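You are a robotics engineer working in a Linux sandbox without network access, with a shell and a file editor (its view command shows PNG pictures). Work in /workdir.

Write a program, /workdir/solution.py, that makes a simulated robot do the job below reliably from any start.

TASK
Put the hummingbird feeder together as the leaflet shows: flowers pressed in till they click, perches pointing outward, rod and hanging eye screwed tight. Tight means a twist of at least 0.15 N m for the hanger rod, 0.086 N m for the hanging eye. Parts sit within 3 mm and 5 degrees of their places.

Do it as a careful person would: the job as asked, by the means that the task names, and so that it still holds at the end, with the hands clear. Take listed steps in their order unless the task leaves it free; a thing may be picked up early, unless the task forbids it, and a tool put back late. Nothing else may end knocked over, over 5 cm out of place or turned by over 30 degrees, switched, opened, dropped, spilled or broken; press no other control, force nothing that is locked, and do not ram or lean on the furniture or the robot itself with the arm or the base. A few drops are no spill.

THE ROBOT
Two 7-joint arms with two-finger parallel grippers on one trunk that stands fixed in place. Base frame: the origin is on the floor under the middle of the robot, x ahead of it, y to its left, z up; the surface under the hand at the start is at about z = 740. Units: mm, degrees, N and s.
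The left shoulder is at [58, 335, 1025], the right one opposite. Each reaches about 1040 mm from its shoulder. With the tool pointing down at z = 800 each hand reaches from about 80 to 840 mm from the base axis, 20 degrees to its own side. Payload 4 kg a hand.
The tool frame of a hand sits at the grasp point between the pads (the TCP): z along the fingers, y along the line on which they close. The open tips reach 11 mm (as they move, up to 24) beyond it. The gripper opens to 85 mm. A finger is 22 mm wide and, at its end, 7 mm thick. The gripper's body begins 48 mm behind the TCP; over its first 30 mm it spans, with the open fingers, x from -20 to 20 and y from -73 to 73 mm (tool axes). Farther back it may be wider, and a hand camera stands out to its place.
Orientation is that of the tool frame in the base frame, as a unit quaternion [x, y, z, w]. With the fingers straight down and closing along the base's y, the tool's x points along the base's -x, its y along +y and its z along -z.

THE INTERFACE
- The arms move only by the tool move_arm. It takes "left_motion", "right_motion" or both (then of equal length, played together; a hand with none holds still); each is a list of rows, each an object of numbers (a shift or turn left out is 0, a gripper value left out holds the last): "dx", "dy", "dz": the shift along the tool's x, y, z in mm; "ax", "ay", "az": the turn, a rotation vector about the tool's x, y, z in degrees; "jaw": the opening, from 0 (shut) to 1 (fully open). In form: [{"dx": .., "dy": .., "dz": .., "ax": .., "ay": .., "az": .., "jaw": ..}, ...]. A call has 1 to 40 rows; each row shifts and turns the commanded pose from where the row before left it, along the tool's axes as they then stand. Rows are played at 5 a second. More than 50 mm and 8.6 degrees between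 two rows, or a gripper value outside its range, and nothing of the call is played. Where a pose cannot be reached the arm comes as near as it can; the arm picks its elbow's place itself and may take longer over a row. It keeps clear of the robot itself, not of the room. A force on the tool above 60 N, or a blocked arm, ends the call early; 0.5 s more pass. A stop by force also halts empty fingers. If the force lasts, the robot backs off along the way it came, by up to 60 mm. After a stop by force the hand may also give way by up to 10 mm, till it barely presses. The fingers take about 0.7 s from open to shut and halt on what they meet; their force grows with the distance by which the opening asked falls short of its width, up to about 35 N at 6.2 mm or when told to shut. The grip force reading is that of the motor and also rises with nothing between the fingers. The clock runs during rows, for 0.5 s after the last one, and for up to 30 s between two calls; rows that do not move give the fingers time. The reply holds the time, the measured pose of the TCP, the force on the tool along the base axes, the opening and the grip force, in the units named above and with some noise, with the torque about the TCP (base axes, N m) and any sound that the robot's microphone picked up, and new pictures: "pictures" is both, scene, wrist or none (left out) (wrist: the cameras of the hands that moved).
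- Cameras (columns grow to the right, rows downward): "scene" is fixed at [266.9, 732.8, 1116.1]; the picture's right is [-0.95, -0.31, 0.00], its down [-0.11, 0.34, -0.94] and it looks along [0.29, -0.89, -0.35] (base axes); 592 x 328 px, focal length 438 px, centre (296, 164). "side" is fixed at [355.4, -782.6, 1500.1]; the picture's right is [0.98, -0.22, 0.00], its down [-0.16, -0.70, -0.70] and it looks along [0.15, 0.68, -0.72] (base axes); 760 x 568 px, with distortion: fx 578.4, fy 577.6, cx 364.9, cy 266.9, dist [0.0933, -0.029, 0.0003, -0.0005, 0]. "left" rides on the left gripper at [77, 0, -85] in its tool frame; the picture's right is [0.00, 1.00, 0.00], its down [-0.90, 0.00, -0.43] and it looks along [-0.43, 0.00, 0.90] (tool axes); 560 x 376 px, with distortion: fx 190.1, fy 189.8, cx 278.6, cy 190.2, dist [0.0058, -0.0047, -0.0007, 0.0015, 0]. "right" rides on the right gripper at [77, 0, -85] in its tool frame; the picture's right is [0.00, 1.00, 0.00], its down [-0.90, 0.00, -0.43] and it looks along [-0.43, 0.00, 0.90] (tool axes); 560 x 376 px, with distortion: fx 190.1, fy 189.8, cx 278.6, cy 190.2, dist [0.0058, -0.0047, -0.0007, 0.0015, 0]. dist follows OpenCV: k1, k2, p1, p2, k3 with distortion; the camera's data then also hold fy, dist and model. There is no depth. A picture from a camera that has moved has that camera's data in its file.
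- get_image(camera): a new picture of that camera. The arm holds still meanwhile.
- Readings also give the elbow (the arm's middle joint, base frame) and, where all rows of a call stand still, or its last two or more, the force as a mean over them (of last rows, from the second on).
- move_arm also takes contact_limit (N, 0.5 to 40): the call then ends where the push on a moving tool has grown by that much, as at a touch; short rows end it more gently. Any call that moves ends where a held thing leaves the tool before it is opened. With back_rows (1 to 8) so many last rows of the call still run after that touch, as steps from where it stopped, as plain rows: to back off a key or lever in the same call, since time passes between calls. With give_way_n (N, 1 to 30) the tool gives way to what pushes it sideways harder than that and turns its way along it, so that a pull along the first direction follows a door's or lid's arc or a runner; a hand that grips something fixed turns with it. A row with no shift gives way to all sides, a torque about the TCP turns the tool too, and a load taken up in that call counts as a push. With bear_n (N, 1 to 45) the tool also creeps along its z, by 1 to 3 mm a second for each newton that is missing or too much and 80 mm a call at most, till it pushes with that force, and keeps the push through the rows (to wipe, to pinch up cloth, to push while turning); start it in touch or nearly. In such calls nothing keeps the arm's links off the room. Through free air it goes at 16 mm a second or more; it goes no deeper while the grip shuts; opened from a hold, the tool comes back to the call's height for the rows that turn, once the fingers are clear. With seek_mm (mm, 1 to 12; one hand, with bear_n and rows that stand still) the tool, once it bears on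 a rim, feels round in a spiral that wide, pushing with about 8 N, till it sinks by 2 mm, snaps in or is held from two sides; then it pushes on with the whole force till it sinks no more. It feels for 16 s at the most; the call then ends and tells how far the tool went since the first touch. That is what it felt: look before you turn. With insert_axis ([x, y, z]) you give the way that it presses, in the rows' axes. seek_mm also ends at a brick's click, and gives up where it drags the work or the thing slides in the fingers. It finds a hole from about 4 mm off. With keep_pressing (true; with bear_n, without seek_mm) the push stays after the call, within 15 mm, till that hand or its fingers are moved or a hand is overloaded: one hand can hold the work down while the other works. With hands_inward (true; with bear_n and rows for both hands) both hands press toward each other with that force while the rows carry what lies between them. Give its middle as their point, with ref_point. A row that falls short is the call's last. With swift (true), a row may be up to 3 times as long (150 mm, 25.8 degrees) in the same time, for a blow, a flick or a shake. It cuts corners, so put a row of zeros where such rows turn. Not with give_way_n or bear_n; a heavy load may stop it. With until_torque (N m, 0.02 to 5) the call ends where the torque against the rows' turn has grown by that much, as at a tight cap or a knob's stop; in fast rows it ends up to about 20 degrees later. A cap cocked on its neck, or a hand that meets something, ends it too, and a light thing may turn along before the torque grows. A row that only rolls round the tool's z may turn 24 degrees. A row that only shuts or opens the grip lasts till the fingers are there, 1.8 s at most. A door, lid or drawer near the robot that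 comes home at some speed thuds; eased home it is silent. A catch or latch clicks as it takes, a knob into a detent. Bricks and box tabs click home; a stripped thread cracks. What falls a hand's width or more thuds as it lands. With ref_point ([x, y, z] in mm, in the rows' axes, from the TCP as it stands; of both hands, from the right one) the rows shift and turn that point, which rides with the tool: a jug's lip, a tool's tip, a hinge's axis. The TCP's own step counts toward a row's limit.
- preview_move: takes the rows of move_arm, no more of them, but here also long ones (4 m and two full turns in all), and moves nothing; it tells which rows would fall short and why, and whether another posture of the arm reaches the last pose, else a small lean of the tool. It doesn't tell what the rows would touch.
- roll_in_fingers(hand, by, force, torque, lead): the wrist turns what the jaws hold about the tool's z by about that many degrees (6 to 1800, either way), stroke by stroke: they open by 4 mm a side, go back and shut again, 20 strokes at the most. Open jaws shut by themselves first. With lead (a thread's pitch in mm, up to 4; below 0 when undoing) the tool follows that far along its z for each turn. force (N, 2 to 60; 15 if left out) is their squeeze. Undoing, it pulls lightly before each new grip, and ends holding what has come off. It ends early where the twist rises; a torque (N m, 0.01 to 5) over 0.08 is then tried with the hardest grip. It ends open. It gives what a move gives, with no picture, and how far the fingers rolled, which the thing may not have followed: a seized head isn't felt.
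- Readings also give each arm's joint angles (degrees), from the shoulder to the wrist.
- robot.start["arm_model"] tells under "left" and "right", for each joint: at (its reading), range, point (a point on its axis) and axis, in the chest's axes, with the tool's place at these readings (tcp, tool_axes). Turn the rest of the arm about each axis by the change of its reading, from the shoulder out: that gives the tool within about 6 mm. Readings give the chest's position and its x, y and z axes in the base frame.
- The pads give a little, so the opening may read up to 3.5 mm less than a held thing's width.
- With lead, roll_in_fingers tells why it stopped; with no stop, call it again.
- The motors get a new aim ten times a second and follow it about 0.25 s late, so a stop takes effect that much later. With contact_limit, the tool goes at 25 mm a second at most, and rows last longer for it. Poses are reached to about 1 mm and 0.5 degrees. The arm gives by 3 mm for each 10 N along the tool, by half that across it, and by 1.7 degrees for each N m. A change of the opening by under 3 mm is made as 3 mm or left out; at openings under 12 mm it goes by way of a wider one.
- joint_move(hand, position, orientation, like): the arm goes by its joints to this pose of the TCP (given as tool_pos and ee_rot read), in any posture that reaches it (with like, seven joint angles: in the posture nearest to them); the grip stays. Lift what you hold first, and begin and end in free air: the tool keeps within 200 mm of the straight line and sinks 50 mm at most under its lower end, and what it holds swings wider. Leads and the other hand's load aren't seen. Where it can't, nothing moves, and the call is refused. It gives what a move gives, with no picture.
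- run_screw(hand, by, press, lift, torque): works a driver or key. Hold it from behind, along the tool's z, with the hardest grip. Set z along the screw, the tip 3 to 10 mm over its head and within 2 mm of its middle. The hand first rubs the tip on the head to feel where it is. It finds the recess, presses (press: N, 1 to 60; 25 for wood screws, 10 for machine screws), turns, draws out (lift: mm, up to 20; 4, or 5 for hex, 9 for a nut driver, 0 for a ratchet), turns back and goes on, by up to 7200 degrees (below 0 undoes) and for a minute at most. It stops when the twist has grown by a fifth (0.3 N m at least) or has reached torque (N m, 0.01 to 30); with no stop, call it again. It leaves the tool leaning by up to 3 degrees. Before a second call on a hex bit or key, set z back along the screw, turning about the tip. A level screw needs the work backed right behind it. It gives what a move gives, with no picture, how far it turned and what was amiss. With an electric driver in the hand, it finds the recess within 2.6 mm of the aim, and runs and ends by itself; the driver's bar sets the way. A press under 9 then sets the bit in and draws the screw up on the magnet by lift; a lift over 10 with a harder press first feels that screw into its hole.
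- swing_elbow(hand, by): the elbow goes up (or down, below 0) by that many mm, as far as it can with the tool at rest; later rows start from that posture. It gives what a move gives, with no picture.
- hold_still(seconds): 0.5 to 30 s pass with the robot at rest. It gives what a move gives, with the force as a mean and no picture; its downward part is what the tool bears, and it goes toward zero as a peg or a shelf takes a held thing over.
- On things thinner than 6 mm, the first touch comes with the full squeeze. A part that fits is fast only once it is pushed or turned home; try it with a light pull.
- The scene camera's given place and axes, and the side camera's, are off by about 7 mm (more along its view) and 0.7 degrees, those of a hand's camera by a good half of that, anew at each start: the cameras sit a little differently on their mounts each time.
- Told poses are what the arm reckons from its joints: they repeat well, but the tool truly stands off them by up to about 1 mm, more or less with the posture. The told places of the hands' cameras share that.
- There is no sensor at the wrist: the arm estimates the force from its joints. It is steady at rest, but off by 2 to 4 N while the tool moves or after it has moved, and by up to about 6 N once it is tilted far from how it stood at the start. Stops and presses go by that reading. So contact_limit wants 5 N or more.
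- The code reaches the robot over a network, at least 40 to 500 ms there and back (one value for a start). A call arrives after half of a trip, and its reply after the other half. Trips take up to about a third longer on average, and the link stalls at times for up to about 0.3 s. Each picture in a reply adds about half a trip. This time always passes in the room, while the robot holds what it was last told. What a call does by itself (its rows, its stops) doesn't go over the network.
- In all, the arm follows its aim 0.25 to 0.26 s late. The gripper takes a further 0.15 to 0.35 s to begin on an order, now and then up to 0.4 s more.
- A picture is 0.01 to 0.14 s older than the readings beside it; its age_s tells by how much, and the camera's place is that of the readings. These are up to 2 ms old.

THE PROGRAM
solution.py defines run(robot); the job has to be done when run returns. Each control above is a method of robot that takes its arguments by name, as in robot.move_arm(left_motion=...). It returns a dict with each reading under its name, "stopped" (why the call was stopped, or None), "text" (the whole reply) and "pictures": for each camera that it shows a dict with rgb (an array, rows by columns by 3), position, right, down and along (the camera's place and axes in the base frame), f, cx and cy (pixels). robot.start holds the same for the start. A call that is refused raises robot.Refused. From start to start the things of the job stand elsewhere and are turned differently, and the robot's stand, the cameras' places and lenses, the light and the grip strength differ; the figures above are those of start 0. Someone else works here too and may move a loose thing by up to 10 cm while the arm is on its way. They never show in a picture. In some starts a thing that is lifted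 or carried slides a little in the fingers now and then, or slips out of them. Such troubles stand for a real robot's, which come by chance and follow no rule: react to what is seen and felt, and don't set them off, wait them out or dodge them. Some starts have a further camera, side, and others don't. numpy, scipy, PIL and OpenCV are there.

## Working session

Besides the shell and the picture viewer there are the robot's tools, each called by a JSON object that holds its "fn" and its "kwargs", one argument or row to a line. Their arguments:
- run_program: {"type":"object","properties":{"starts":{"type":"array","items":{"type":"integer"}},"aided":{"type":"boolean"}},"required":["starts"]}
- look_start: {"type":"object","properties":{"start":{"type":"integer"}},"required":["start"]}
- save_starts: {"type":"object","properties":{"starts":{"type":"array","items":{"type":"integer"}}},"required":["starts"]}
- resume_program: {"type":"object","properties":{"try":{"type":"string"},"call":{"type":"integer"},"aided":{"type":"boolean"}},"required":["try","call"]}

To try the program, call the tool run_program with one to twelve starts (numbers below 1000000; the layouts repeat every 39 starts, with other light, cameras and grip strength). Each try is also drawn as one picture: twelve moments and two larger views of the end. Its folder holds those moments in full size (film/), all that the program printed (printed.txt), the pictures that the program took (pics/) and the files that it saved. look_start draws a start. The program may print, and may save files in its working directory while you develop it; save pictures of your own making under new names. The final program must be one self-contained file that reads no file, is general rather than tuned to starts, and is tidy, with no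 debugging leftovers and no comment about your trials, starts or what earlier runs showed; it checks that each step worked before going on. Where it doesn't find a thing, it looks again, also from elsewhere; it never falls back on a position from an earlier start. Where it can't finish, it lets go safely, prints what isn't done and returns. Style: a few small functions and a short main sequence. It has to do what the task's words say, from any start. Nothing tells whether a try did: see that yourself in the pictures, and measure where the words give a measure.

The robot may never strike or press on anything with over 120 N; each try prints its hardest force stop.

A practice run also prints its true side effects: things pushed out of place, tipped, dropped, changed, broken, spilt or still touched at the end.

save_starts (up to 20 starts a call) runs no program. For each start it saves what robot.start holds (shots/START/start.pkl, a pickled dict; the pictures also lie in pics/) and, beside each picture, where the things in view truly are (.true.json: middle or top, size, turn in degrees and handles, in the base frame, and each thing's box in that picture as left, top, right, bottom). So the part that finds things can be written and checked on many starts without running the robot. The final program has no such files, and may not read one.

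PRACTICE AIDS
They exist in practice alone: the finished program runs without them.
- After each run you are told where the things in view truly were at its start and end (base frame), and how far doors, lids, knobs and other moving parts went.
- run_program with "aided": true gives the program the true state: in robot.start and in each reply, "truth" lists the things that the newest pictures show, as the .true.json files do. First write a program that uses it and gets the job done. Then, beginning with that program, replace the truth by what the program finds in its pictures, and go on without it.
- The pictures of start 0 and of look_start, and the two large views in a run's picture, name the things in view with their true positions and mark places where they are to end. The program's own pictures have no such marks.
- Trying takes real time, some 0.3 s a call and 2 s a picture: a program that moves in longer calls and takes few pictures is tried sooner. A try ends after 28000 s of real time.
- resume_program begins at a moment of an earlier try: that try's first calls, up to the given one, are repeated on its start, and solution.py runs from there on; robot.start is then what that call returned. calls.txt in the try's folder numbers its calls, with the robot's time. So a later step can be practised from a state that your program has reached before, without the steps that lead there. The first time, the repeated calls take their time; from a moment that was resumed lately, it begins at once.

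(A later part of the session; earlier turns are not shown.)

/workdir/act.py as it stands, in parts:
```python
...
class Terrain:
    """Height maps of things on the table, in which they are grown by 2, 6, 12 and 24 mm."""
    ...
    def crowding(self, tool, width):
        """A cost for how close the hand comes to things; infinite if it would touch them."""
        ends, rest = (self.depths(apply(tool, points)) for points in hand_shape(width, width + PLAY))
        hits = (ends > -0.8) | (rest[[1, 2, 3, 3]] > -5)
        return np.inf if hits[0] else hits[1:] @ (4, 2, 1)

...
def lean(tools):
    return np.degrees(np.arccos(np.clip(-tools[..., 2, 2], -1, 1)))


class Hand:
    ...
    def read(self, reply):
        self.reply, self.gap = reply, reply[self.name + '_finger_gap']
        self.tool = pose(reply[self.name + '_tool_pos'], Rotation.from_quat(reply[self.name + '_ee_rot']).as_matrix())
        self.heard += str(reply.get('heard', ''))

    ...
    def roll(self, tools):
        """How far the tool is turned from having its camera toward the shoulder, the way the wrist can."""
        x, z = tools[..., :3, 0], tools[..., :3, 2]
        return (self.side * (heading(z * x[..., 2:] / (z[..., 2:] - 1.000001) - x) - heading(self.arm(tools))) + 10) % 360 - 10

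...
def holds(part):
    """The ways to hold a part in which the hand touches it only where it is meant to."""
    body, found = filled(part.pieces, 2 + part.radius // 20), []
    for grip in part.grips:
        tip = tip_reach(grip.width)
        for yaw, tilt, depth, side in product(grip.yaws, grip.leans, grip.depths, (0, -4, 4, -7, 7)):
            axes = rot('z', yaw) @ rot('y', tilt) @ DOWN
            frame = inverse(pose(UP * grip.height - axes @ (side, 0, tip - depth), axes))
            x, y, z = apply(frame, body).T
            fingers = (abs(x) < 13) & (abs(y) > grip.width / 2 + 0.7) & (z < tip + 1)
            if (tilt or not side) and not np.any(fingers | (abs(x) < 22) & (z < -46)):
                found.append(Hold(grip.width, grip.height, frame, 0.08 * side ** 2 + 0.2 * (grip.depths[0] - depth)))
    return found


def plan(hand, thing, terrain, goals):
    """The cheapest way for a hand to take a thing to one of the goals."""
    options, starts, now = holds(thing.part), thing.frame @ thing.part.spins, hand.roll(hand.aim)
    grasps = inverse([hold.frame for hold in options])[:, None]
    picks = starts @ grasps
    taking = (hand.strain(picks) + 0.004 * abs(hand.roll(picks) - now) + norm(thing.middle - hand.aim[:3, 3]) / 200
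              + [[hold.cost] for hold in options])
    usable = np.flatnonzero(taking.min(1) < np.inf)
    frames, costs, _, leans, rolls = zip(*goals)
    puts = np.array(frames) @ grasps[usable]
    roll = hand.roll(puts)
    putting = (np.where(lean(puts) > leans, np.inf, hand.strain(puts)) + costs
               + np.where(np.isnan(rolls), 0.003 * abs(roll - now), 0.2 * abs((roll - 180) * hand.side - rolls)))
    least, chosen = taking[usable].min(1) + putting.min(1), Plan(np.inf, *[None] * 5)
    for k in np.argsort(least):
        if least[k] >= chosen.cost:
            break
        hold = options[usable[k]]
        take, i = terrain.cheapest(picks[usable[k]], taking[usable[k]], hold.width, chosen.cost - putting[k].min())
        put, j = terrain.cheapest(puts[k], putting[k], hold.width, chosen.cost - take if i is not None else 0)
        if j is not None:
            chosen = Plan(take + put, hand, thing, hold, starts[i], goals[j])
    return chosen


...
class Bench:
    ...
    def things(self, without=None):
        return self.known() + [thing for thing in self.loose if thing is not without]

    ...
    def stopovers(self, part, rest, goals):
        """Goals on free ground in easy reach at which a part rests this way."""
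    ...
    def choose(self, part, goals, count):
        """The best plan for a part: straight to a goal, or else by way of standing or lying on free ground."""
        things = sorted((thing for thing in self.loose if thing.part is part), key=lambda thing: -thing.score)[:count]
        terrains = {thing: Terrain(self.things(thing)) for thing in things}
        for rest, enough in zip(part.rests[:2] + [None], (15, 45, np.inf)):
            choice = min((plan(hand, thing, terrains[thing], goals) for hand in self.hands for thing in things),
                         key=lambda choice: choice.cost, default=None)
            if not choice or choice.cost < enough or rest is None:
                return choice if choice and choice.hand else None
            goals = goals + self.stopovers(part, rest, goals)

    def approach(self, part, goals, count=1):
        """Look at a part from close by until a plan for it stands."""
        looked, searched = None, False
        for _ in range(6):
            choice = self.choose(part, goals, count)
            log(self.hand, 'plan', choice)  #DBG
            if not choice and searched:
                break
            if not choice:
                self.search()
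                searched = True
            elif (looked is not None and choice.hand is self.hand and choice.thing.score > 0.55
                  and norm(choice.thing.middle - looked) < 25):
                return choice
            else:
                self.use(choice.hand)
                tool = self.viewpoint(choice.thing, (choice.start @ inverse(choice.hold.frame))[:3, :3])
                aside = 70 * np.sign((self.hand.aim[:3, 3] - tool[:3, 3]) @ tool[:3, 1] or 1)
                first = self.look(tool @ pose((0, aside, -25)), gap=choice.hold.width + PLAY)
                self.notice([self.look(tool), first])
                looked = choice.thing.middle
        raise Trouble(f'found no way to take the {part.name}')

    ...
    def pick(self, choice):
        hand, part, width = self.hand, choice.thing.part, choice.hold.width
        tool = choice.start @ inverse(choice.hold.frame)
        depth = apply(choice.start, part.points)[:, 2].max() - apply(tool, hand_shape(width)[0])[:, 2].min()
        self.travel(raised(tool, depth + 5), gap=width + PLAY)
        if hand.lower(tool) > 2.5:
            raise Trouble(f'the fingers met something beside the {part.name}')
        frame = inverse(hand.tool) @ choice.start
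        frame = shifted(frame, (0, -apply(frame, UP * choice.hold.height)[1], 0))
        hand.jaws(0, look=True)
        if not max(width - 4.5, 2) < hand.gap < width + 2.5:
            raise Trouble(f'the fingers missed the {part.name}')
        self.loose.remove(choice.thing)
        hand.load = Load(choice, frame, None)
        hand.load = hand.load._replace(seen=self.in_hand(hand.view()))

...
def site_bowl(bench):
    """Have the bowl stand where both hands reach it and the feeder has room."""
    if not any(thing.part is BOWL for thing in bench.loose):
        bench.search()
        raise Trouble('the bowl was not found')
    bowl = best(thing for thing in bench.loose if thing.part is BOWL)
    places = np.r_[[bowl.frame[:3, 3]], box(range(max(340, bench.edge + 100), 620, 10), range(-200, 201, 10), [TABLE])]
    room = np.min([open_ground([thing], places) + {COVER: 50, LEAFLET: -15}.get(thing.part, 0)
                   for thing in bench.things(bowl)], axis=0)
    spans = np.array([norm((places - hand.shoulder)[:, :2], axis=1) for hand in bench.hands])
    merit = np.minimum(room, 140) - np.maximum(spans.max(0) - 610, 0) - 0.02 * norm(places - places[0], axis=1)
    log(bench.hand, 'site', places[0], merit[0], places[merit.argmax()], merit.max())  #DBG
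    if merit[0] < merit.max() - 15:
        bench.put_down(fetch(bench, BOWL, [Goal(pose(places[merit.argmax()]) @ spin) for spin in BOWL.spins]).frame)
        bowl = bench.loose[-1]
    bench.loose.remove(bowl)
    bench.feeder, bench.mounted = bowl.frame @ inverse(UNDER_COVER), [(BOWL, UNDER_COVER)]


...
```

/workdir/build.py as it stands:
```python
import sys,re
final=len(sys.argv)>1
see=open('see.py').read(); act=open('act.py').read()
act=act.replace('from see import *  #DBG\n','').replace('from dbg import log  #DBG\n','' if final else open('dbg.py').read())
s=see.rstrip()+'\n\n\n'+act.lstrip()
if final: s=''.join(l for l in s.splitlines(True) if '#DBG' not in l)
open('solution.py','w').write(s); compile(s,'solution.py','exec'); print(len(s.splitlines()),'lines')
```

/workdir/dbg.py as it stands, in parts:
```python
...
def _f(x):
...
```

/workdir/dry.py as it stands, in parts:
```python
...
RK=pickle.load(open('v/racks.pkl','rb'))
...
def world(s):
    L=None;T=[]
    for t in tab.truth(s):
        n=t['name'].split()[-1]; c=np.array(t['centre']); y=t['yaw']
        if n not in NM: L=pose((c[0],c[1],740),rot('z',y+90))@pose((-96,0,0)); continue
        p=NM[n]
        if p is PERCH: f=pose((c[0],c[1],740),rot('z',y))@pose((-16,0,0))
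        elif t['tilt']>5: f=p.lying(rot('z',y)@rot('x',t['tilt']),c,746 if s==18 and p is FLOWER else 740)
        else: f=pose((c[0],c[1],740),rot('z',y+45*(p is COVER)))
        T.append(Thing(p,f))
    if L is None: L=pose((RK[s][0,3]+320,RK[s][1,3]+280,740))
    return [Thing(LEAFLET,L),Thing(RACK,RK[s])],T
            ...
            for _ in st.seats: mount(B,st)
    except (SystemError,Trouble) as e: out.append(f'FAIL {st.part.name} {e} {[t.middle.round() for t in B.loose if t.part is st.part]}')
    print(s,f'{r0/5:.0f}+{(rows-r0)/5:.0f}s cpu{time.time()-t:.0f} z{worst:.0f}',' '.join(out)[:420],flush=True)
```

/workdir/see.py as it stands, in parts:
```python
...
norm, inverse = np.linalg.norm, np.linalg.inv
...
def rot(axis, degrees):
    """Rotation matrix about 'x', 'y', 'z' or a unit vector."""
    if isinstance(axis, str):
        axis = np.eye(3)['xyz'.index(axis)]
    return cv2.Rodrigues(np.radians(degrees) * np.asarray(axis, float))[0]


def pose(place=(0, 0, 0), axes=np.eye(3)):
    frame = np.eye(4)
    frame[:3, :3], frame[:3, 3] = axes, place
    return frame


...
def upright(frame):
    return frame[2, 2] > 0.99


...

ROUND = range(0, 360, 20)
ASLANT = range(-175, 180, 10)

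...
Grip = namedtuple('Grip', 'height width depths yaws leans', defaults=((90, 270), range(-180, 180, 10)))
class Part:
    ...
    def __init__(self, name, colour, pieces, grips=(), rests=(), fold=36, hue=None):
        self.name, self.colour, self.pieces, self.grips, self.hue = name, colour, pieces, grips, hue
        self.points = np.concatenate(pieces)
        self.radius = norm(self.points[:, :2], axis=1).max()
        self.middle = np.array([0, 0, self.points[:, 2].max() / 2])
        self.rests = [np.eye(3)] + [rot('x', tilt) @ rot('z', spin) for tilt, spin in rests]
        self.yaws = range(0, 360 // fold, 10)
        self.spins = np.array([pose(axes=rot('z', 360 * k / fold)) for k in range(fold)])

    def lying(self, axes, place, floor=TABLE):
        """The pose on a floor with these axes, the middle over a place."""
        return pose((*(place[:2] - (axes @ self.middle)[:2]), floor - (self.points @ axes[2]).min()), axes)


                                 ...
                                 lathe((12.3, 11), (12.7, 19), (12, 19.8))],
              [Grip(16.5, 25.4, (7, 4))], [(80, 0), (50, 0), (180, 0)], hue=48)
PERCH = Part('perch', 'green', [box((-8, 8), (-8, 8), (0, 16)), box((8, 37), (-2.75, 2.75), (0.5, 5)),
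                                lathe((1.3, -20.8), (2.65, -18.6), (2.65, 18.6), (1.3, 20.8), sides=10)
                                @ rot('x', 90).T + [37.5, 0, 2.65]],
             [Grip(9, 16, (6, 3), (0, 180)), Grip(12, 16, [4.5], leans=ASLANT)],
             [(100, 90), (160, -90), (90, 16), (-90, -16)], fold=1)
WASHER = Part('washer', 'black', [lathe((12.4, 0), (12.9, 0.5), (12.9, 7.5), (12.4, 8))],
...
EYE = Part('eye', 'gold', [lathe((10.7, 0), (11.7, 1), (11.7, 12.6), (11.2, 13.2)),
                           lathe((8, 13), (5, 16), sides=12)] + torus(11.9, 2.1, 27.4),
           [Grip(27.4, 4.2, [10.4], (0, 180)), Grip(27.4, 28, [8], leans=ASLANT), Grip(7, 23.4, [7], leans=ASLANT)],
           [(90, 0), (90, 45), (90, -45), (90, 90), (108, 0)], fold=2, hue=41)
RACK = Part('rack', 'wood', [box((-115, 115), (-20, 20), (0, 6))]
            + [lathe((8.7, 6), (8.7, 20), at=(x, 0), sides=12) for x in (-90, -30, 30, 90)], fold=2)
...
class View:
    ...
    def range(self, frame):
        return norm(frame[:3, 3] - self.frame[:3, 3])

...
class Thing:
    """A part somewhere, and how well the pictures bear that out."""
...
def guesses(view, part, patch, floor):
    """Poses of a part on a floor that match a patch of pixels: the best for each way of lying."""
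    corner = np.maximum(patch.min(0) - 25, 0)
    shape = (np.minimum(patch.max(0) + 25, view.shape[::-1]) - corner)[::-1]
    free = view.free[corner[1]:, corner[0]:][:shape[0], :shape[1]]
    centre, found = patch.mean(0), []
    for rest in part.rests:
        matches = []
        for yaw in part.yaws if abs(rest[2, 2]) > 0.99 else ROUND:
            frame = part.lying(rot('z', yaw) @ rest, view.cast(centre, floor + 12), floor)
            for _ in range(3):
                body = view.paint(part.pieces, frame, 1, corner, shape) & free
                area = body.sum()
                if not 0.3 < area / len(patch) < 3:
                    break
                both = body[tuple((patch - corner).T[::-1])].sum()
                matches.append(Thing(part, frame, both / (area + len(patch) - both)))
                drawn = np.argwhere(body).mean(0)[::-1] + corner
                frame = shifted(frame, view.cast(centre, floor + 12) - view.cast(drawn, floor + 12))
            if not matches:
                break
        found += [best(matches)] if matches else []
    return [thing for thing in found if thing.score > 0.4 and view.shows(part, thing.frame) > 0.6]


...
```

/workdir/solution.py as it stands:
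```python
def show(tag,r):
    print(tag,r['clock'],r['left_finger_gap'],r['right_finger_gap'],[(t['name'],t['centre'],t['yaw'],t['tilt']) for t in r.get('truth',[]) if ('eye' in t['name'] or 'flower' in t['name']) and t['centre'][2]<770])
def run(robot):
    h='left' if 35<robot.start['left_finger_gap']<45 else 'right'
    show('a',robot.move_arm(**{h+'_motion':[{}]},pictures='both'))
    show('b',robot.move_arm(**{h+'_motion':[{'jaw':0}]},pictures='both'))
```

View /workdir/v/m.png

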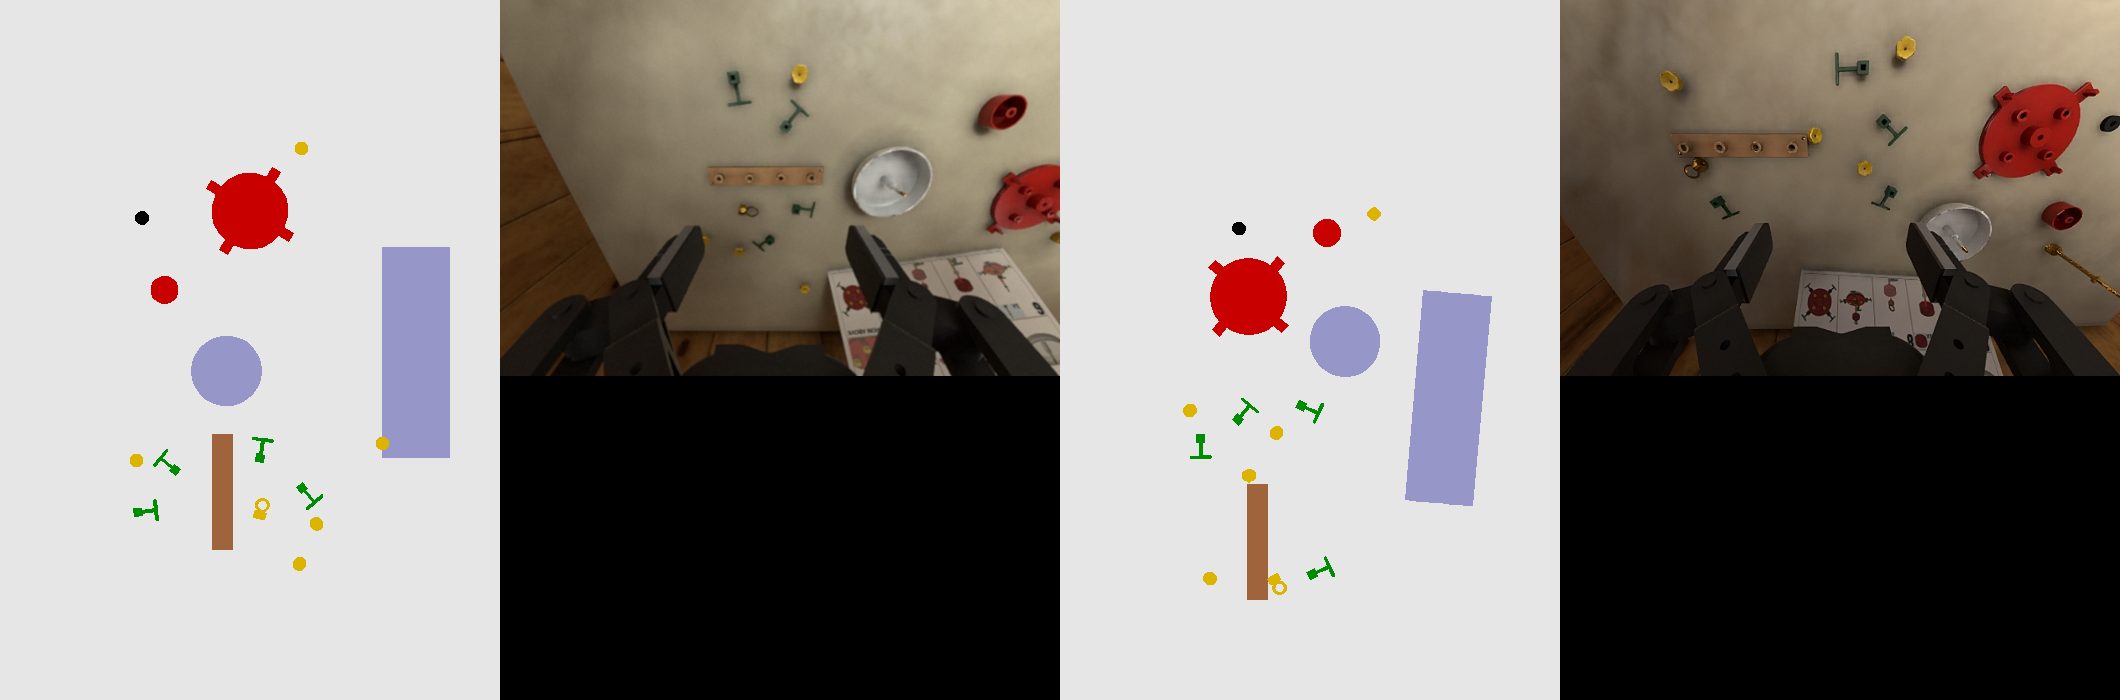

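```bash
cd /workdir && sed -i 's/Grip(27.4, 28, \[8\], leans=ASLANT), Grip(7, 23.4, \[7\], leans=ASLANT)\]/Grip(27.4, 28, (8, 4), leans=ASLANT), Grip(7, 23.4, (7, 4), leans=ASLANT)]/' see.py && sed -i 's/0.2 \* (grip.depths\[0\] - depth)/0.5 * (grip.depths[0] - depth)/' act.py && python - <<'E'
s=open('dry.py').read()
s=s.replace("    if L is None: L=pose((RK[s][0,3]+320,RK[s][1,3]+280,740))","""    if L is None: L=pose((RK[s][0,3]+340,RK[s][1,3]+350,740))
    import os
    if os.environ.get('TOPPLE'):
        g=np.random.default_rng(s); done=set()
        for k,t in enumerate(T):
            if len(t.part.rests)>1 and t.part not in done:
                done.add(t.part); r=t.part.rests[g.integers(1,len(t.part.rests))]; T[k]=Thing(t.part,t.part.lying(rot('z',g.uniform(0,360))@r,t.middle))""")
s=s.replace("{[t.middle.round() for t in B.loose if t.part is st.part]}","{[dbg._f(t) for t in B.loose if t.part is st.part]}")
open('dry.py','w').write(s)
E
(python dry.py 38 22 24 18 > v/d0.txt 2>&1;  TOPPLE=1 python dry.py 0 1 2 3 4 5 >> v/d0.txt 2>&1) & TOPPLE=1 python dry.py 6 7 8 9 10 11 12 13 > v/d1.txt 2>&1; wait; cat v/d0.txt v/d1.txt | cut -c1-330
```

```text
38 42+305s cpu25 z995 site114 eyeR:15/l35w28G0
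22 42+302s cpu14 z995 site140 perchR:10/l5w16 eyeR:7/l35w28G0
24 42+299s cpu18 z995 site139 eyeR:16/l63w28G0
18 42+295s cpu15 z995 site140 flowerR:13/l50w25 eyeL:3/l15w23G90 eyeL:7/l35w28G0
0 42+202s cpu13 z871 site132 flowerL:8/l20w25G0 perchR:11/l10w16 FAIL perch no plan ['perch[ 629.1 -424.1  750. ] y97 t90 s1.00']
1 42+185s cpu12 z874 site140 flowerR:5/l30w25G0 FAIL perch no plan ['perch[569.5 104.6 758. ] y72 t160 s1.00']
2 42+182s cpu20 z871 site135 flowerR:11/l20w25 FAIL perch no plan ['perch[519.2   2.5 750. ] y107 t90 s1.00']
3 42+182s cpu11 z871 site137 flowerL:10/l60w25 FAIL perch no plan ['perch[ 489.7 -132.7  750. ] y85 t90 s1.00']
4 42+179s cpu13 z871 site137 FAIL perch no plan ['perch[ 442.1 -228.2  750. ] y-176 t90 s1.00']
5 42+98s cpu11 z871 site131 FAIL flower no plan ['flower[ 726.  -494.   759.8] y138 t180 s1.00']
6 42+178s cpu29 z871 site139 FAIL perch no plan ['perch[651.3 175.9 758. ] y-146 t160 s1.00']
7 42+186s cpu14 z871 site133 flowerR:10/l60w25 FAIL perch no plan ['perch[444.1  12.2 750. ] y-37 t90 s1.00']
8 42+211s cpu21 z873 site139 flowerR:4/l0w25G0 perchR:9/l10w16 perchR:9/l40w16G0 FAIL perch no plan ['perch[ 776.6 -350.1  750. ] y-5 t90 s1.00']
9 42+168s cpu27 z874 site140 FAIL perch no plan ['perch[671.5   5.1 758. ] y-167 t160 s1.00']
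10 42+92s cpu18 z871 site138 FAIL flower no plan ['flower[ 481.  -149.   759.8] y49 t180 s1.00']
11 42+197s cpu19 z871 site127 perchR:10/l10w16 perchR:2/l10w16G0 perchR:10/l0w16 FAIL perch no plan ['perch[ 324.  -330.6  750.7] y90 t100 s1.00']
12 42+177s cpu11 z871 site112 flowerR:11/l20w25 FAIL perch no plan ['perch[536.5 -61.9 750. ] y-19 t90 s1.00']
13 42+190s cpu12 z871 site132 flowerR:12/l60w25 perchR:11/l10w16 FAIL perch no plan ['perch[ 395.2 -190.8  750. ] y-52 t90 s1.00']
```

```bash
cd /workdir && python - <<'E'
s=open('see.py').read()
s=s.replace("[(100, 90), (160, -90), (90, 16), (-90, -16)]","[(60, -90), (160, -90), (90, 16), (-90, -16), (90, 90)]")
s=s.replace("[Grip(16.5, 25.4, (7, 4))], [(80, 0), (50, 0), (180, 0)]","[Grip(15.5, 25.4, (5, 3, 0))], [(90, 0), (50, 0), (180, 0)]")
s=s.replace("Grip(12, 16, [4.5], leans=ASLANT)","Grip(11, 16, (4, 1), leans=ASLANT)")
open('see.py','w').write(s)
s=open('act.py').read()
s=s.replace("fingers = (abs(x) < 13) & (abs(y) > grip.width / 2 + 0.7) & (z < tip + 1)","beside = abs(y) - grip.width / 2\n            fingers = (abs(x) < 12) & (z < tip + 1) & (beside > 0.7) & ((beside < 22) | (z < tip - 34))")
open('act.py','w').write(s)
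E
(TOPPLE=1 python dry.py 0 1 2 3 4 5 > v/d0.txt 2>&1) & TOPPLE=1 python dry.py 6 7 8 9 10 11 > v/d1.txt 2>&1; wait; cat v/d0.txt v/d1.txt | cut -c1-330
```

```text
0 42+196s cpu12 z871 site132 flowerR:14/l36w25G0 perchR:11/l10w16 FAIL perch no plan ['perch[ 613.2 -426.   748. ] y142 t90 s1.00']
1 42+188s cpu11 z874 site140 flowerR:6/l40w25G0 perchR:9/l10w16 FAIL perch no plan ['perch[571.2 109.6 750. ] y-18 t90 s1.00']
2 42+178s cpu17 z871 site135 FAIL perch no plan ['perch[503.9  -2.3 748. ] y152 t90 s1.00']
3 42+182s cpu9 z871 site138 flowerL:9/l60w25 FAIL perch no plan ['perch[ 473.7 -131.3  748. ] y130 t90 s1.00']
4 42+178s cpu13 z871 site137 FAIL perch no plan ['perch[ 440.9 -212.3  750. ] y-176 t90 s1.00']
5 42+212s cpu19 z871 site131 flowerR:12/l50w25G90 flowerR:11/l60w25 FAIL perch no plan ['perch[ 459.6 -497.4  750. ] y-69 t90 s1.00']
6 42+179s cpu29 z871 site139 FAIL perch no plan ['perch[646.9 173.  750. ] y124 t90 s1.00']
7 42+188s cpu12 z871 site133 flowerR:10/l60w25 FAIL perch no plan ['perch[453.8  25.  748. ] y8 t90 s1.00']
8 42+209s cpu21 z871 site139 flowerR:4/l0w25G0 perchR:9/l10w16 perchR:9/l40w16G0 FAIL perch no plan ['perch[ 775.3 -366.1  750. ] y-5 t90 s1.00']
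9 42+163s cpu20 z874 site140 FAIL perch no plan ['perch[666.4   3.9 750. ] y103 t90 s1.00']
10 42+206s cpu22 z871 site138 flowerR:16/l60w25G90 FAIL perch no plan ['perch[781.  85. 750.] y75 t90 s1.00']
11 42+362s cpu21 z995 site127 perchR:10/l10w16 perchR:14/l30w16 perchR:2/l10w16G0 perchR:10/l0w16 washerL:11/l40w26G0 rodL:11/l34w7G0 eyeR:8/l35w28G0
```

```bash
cd /workdir && cat > t15.py <<'E'
from act import *
T=Terrain([Thing(RACK,pose((0,0,740)))])
for r in PERCH.rests[1:]:
    f=PERCH.lying(r,np.array([500.,0,0])); out=set()
    for h in holds(PERCH):
        t=f@inverse(h.frame)
        if lean(t)<64 and abs(t[2,1])<.34:
            c=T.crowding(t,16); g=inverse(h.frame); u=pose((500,0,740))@g
            if c<np.inf: out.add((h.height,round(lean(t)),round(lean(g)),bool(T.crowding(u,16)<np.inf)))
    print(r[2].round(2),sorted(x for x in out if x[2]<70))
E
python t15.py
```

```text
[-0.87  0.    0.5 ] [(9, 0, 60, False), (9, 0, 60, True), (9, 10, 50, False), (9, 10, 50, True), (9, 20, 40, False), (9, 20, 40, True), (9, 30, 30, False), (9, 30, 30, True), (9, 40, 20, False), (9, 40, 20, True), (9, 50, 10, False), (9, 50, 10, True), (9, 60, 0, True)]
[-0.34  0.   -0.94] []
[0.28 0.96 0.  ] [(11, 38, 55, False), (11, 47, 45, False)]
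[ 0.28 -0.96  0.  ] [(11, 47, 45, False)]
[1. 0. 0.] [(9, 30, 60, False), (9, 40, 50, False), (9, 50, 40, False), (9, 60, 30, False)]
```

```bash
cd /workdir && sed -i 's/Grip(9, 16, (6, 3), (0, 180)), Grip(11, 16, (4, 1), leans=ASLANT)/Grip(9, 16, (6, 3, 0, -3), (0, 180)), Grip(11, 16, (4, 1, -2), leans=ASLANT)/' see.py && python t15.py | tail -3 && (TOPPLE=1 python dry.py 0 1 2 3 4 5 > v/d0.txt 2>&1) & cd /workdir; sleep 3; TOPPLE=1 python dry.py 6 7 8 9 10 12 > v/d1.txt 2>&1; wait; cat v/d0.txt v/d1.txt | cut -c1-330
```

```text
[0.28 0.96 0.  ] [(11, 29, 65, False), (11, 29, 65, True), (11, 38, 55, False), (11, 47, 45, False), (11, 47, 45, True), (11, 57, 35, True)]
[ 0.28 -0.96  0.  ] [(11, 29, 65, False), (11, 29, 65, True), (11, 38, 55, False), (11, 47, 45, False), (11, 47, 45, True), (11, 57, 35, True)]
[1. 0. 0.] [(9, 30, 60, False), (9, 30, 60, True), (9, 40, 50, False), (9, 40, 50, True), (9, 50, 40, False), (9, 50, 40, True), (9, 60, 30, False), (9, 60, 30, True)]
0 42+196s cpu13 z871 site132 flowerR:14/l36w25G0 perchR:11/l10w16 FAIL perch no plan ['perch[ 613.2 -426.   748. ] y142 t90 s1.00']
1 42+336s cpu23 z982 site140 flowerR:6/l40w25G0 perchR:9/l10w16 perchR:23/l57w16 washerR:11/l40w26G0 rodL:8/l53w7G0 moatR:6/l19w54G90 FAIL eye no plan ['eye[734.8 -96.4 751.7] y147 t90 s1.00']
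2 42+358s cpu37 z982 site135 perchL:12/l30w16G0 washerL:1/l0w26G90 washerL:11/l40w26G0 rodL:1/l3w7G93 rodL:8/l43w7G0 moatL:10/l61w54 FAIL eye no plan ['eye[557.  -49.5 754. ] y65 t90 s1.00']
3 42+182s cpu12 z871 site138 flowerL:9/l60w25 FAIL perch no plan ['perch[ 473.7 -131.3  748. ] y130 t90 s1.00']
4 42+319s cpu26 z982 site137 perchR:25/l57w16 washerL:18/l40w26G0 rodL:8/l53w7G0 moatL:9/l61w54G90 FAIL eye no plan ['eye[ 752.6 -120.5  754. ] y108 t90 s1.00']
5 42+212s cpu23 z871 site131 flowerR:12/l50w25G90 flowerR:11/l60w25 FAIL perch no plan ['perch[ 459.6 -497.4  750. ] y-69 t90 s1.00']
6 42+179s cpu31 z871 site139 FAIL perch no plan ['perch[646.9 173.  750. ] y124 t90 s1.00']
7 42+365s cpu36 z982 site133 flowerR:10/l60w25 perchL:18/l40w16G0 washerL:2/l0w26G90 washerL:11/l40w26G0 rodL:8/l43w7G0 moatL:8/l19w54G90 FAIL eye no plan ['eye[640.7 -72.  751.7] y-64 t90 s1.00']
8 42+194s cpu27 z871 site139 flowerR:4/l0w25G0 perchR:9/l10w16 perchR:16/l30w16 FAIL perch no plan ['perch[ 775.3 -366.1  750. ] y-5 t90 s1.00']
9 42+163s cpu23 z874 site140 FAIL perch no plan ['perch[666.4   3.9 750. ] y103 t90 s1.00']
10 42+367s cpu46 z982 site138 flowerR:16/l60w25G90 perchR:22/l57w16 washerR:7/l0w26G90 washerR:11/l40w26G0 rodL:9/l53w7G0 moatL:9/l61w54G90 FAIL eye no plan ['eye[694.4 118.3 751.7] y-57 t90 s1.00']
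12 42+177s cpu14 z871 site112 flowerR:10/l21w25 FAIL perch no plan ['perch[531.2 -77.  750. ] y-19 t90 s1.00']
```

```bash
cd /workdir && python - <<'E'
s=open('see.py').read()
s=s.replace("Grip(27.4, 28, (8, 4), leans=ASLANT), Grip(7, 23.4, (7, 4), leans=ASLANT)],","Grip(27.4, 28, (8, 4), range(0, 360, 30), ASLANT),\n            Grip(7, 23.4, (7, 4), leans=ASLANT)],")
open('see.py','w').write(s)
s=open('act.py').read()
a=s.index("        terrains = {thing: Terrain"); b=s.index("    def approach(self")
s=s[:a]+'''        terrains, choice = {thing: Terrain(self.things(thing)) for thing in things}, None
        for stage, enough in enumerate((15, 45, 45, np.inf) if things else ()):
            if stage:
                goals = goals + self.stopovers(part, [*part.rests[:2], things[0].frame[:3, :3]][stage - 1], goals)
            choice = min((plan(hand, thing, terrains[thing], goals) for hand in self.hands for thing in things),
                         key=lambda choice: choice.cost)
            if choice.cost < enough:
                return choice

'''.replace("terrains, choice = {thing: Terrain(self.things(thing)) for thing in things}, None","terrains = {thing: Terrain(self.things(thing)) for thing in things}")+s[b:]
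s=s.replace("[*part.rests[:2], things[0].frame[:3, :3]][stage - 1]","[*part.rests[:2], *[things[0].frame[:3, :3]] * 2][stage - 1]")
s=s.replace("if not max(width - 4.5, 2) < hand.gap < width + 2.5:","if not (2 if part is EYE else max(width - 4.5, 2)) < hand.gap < width + 2.5:  # the eye's ring may turn")
open('act.py','w').write(s)
E
(TOPPLE=1 python dry.py 0 1 2 3 4 5 > v/d0.txt 2>&1) & TOPPLE=1 python dry.py 6 7 8 9 10 12 > v/d1.txt 2>&1; wait; cat v/d0.txt v/d1.txt | cut -c1-330
```

```text
0 42+436s cpu41 z995 site132 flowerR:14/l36w25G0 perchR:11/l10w16 perchR:5/l10w16G90 perchR:10/l40w16G0 washerR:18/l40w26G0 rodL:8/l53w7G0 moatL:6/l19w54G90 eyeR:2/l13w23G90 eyeR:7/l35w28G0
1 42+336s cpu27 z982 site140 flowerR:6/l40w25G0 perchR:9/l10w16 perchR:23/l57w16 washerR:11/l40w26G0 rodL:8/l53w7G0 moatR:6/l19w54G90 FAIL eye no plan ['eye[734.8 -96.4 751.7] y147 t90 s1.00']
2 42+398s cpu42 z995 site135 perchL:12/l30w16G0 washerL:1/l0w26G90 washerL:11/l40w26G0 rodL:1/l3w7G93 rodL:8/l43w7G0 moatL:10/l61w54 eyeR:6/l35w28G0
3 42+409s cpu44 z995 site138 flowerL:9/l60w25 perchL:16/l40w16G90 perchL:19/l60w16 washerL:1/l0w26G90 washerL:11/l40w26G0 rodL:8/l43w7G0 eyeR:2/l15w23G90 eyeL:7/l45w28G0
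4 42+378s cpu35 z995 site137 perchR:25/l57w16 washerL:18/l40w26G0 rodL:8/l53w7G0 moatL:9/l61w54G90 eyeR:3/l15w28G90 eyeR:6/l35w28G0
5 42+423s cpu42 z995 site131 flowerR:12/l50w25G90 flowerR:11/l60w25 perchR:12/l29w16G90 perchR:23/l57w16 washerL:11/l40w26G0 rodL:8/l43w7G0 moatL:9/l61w54G90 eyeR:7/l35w28G0
6 42+426s cpu76 z995 site139 perchL:12/l17w16G90 perchL:24/l57w16 washerL:2/l10w26G90 washerL:11/l40w26G0 rodL:8/l53w7G0 moatL:8/l39w54G90 eyeR:3/l3w23G90 eyeL:8/l35w28G0
7 42+365s cpu40 z982 site133 flowerR:10/l60w25 perchL:18/l40w16G0 washerL:2/l0w26G90 washerL:11/l40w26G0 rodL:8/l43w7G0 moatL:8/l19w54G90 FAIL eye no plan ['eye[640.7 -72.  751.7] y-64 t90 s1.00']
8 42+406s cpu56 z995 site139 flowerR:4/l0w25G0 perchR:9/l10w16 perchR:16/l30w16 perchR:13/l17w16G90 perchR:23/l57w16 washerR:3/l14w26G90 washerL:11/l40w26G0 rodL:12/l34w7G0 eyeR:2/l3w23G90 eyeR:7/l35w28G0
9 42+327s cpu42 z982 site140 perchR:13/l17w16G90 perchL:23/l57w16 washerL:19/l40w26G0 rodL:8/l53w7G0 moatR:6/l19w54G90 FAIL eye no plan ['eye[569.2  55.  754. ] y16 t90 s1.00']
10 42+367s cpu45 z982 site138 flowerR:16/l60w25G90 perchR:22/l57w16 washerR:7/l0w26G90 washerR:11/l40w26G0 rodL:9/l53w7G0 moatL:9/l61w54G90 FAIL eye no plan ['eye[694.4 118.3 751.7] y-57 t90 s1.00']
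12 42+177s cpu13 z871 site112 flowerR:10/l21w25 FAIL perch no plan ['perch[531.2 -77.  750. ] y-19 t90 s1.00']
```

```bash
cd /workdir && python - <<'E'
s=open('see.py').read()
s=s.replace("[Grip(27.4, 4.2, [10.4], (0, 180)), Grip(27.4, 28, (8, 4), range(0, 360, 30), ASLANT),\n            Grip(7, 23.4, (7, 4), leans=ASLANT)],","[Grip(27.4, 4.2, [10.4], [0], [0]), Grip(27.4, 28, (8, 4), leans=ASLANT), Grip(7, 23.4, (7, 4), leans=ASLANT)],")
s=s.replace('''ROUND = range(0, 360, 20)
''','''SPINS = np.array([pose(axes=rot('z', yaw)) for yaw in range(0, 360, 10)])
''').replace("else ROUND:","else range(0, 360, 20):").replace("np.array([pose(axes=rot('z', 360 * k / fold)) for k in range(fold)])","SPINS[::36 // fold]")
open('see.py','w').write(s)
s=open('act.py').read()
s=s.replace('''    options, starts, now = holds(thing.part), thing.frame @ thing.part.spins, hand.roll(hand.aim)
''','''    options, now = holds(thing.part), hand.roll(hand.aim)
    rolls_along = thing.part is EYE and not upright(thing.frame)  # closing fingers take its ring at any spin
    starts = thing.frame @ (SPINS if rolls_along else thing.part.spins)
''').replace("BOWL.spins","SPINS")
s=s.replace("hand.gap < width + 2.5:  # the eye's ring may turn","hand.gap < width + 2.5:")
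open('act.py','w').write(s)
E
(TOPPLE=1 python dry.py 1 7 9 10 > v/d0.txt 2>&1) & python dry.py 38 24 33 0 29 12 > v/d1.txt 2>&1; wait; cat v/d0.txt v/d1.txt | cut -c1-330; python build.py
```

```text
1 42+396s cpu29 z995 site140 flowerR:6/l40w25G0 perchR:9/l10w16 perchR:23/l57w16 washerR:11/l40w26G0 rodL:8/l53w7G0 moatR:6/l19w54G90 eyeR:2/l7w23G90 eyeR:7/l35w28G0
7 42+403s cpu35 z995 site133 flowerR:10/l60w25 perchL:18/l40w16G0 washerL:2/l0w26G90 washerL:11/l40w26G0 rodL:8/l43w7G0 moatL:8/l19w54G90 eyeL:10/l55w28G0
9 42+327s cpu42 z982 site140 perchR:13/l17w16G90 perchL:23/l57w16 washerL:19/l40w26G0 rodL:8/l53w7G0 moatR:6/l19w54G90 FAIL eye no plan ['eye[569.2  55.  754. ] y16 t90 s1.00']
10 42+405s cpu42 z995 site138 flowerR:16/l60w25G90 perchR:22/l57w16 washerR:7/l0w26G90 washerR:11/l40w26G0 rodL:9/l53w7G0 moatL:9/l61w54G90 eyeL:13/l45w28G0
38 42+300s cpu24 z995 site114 perchR:9/l0w16 eyeR:15/l35w28G0
24 42+299s cpu15 z995 site139 eyeR:16/l63w28G0
33 42+301s cpu10 z995 site137 perchR:9/l0w16 eyeL:15/l56w28G0
0 42+304s cpu15 z995 site132 perchR:14/l10w16 eyeL:7/l55w28G0
29 42+324s cpu19 z995 site136 perchR:9/l0w16 eyeR:3/l15w23G90 eyeR:7/l35w28G0
12 42+303s cpu12 z995 site101 perchR:9/l0w16 eyeL:11/l35w28G0
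1298 lines
```

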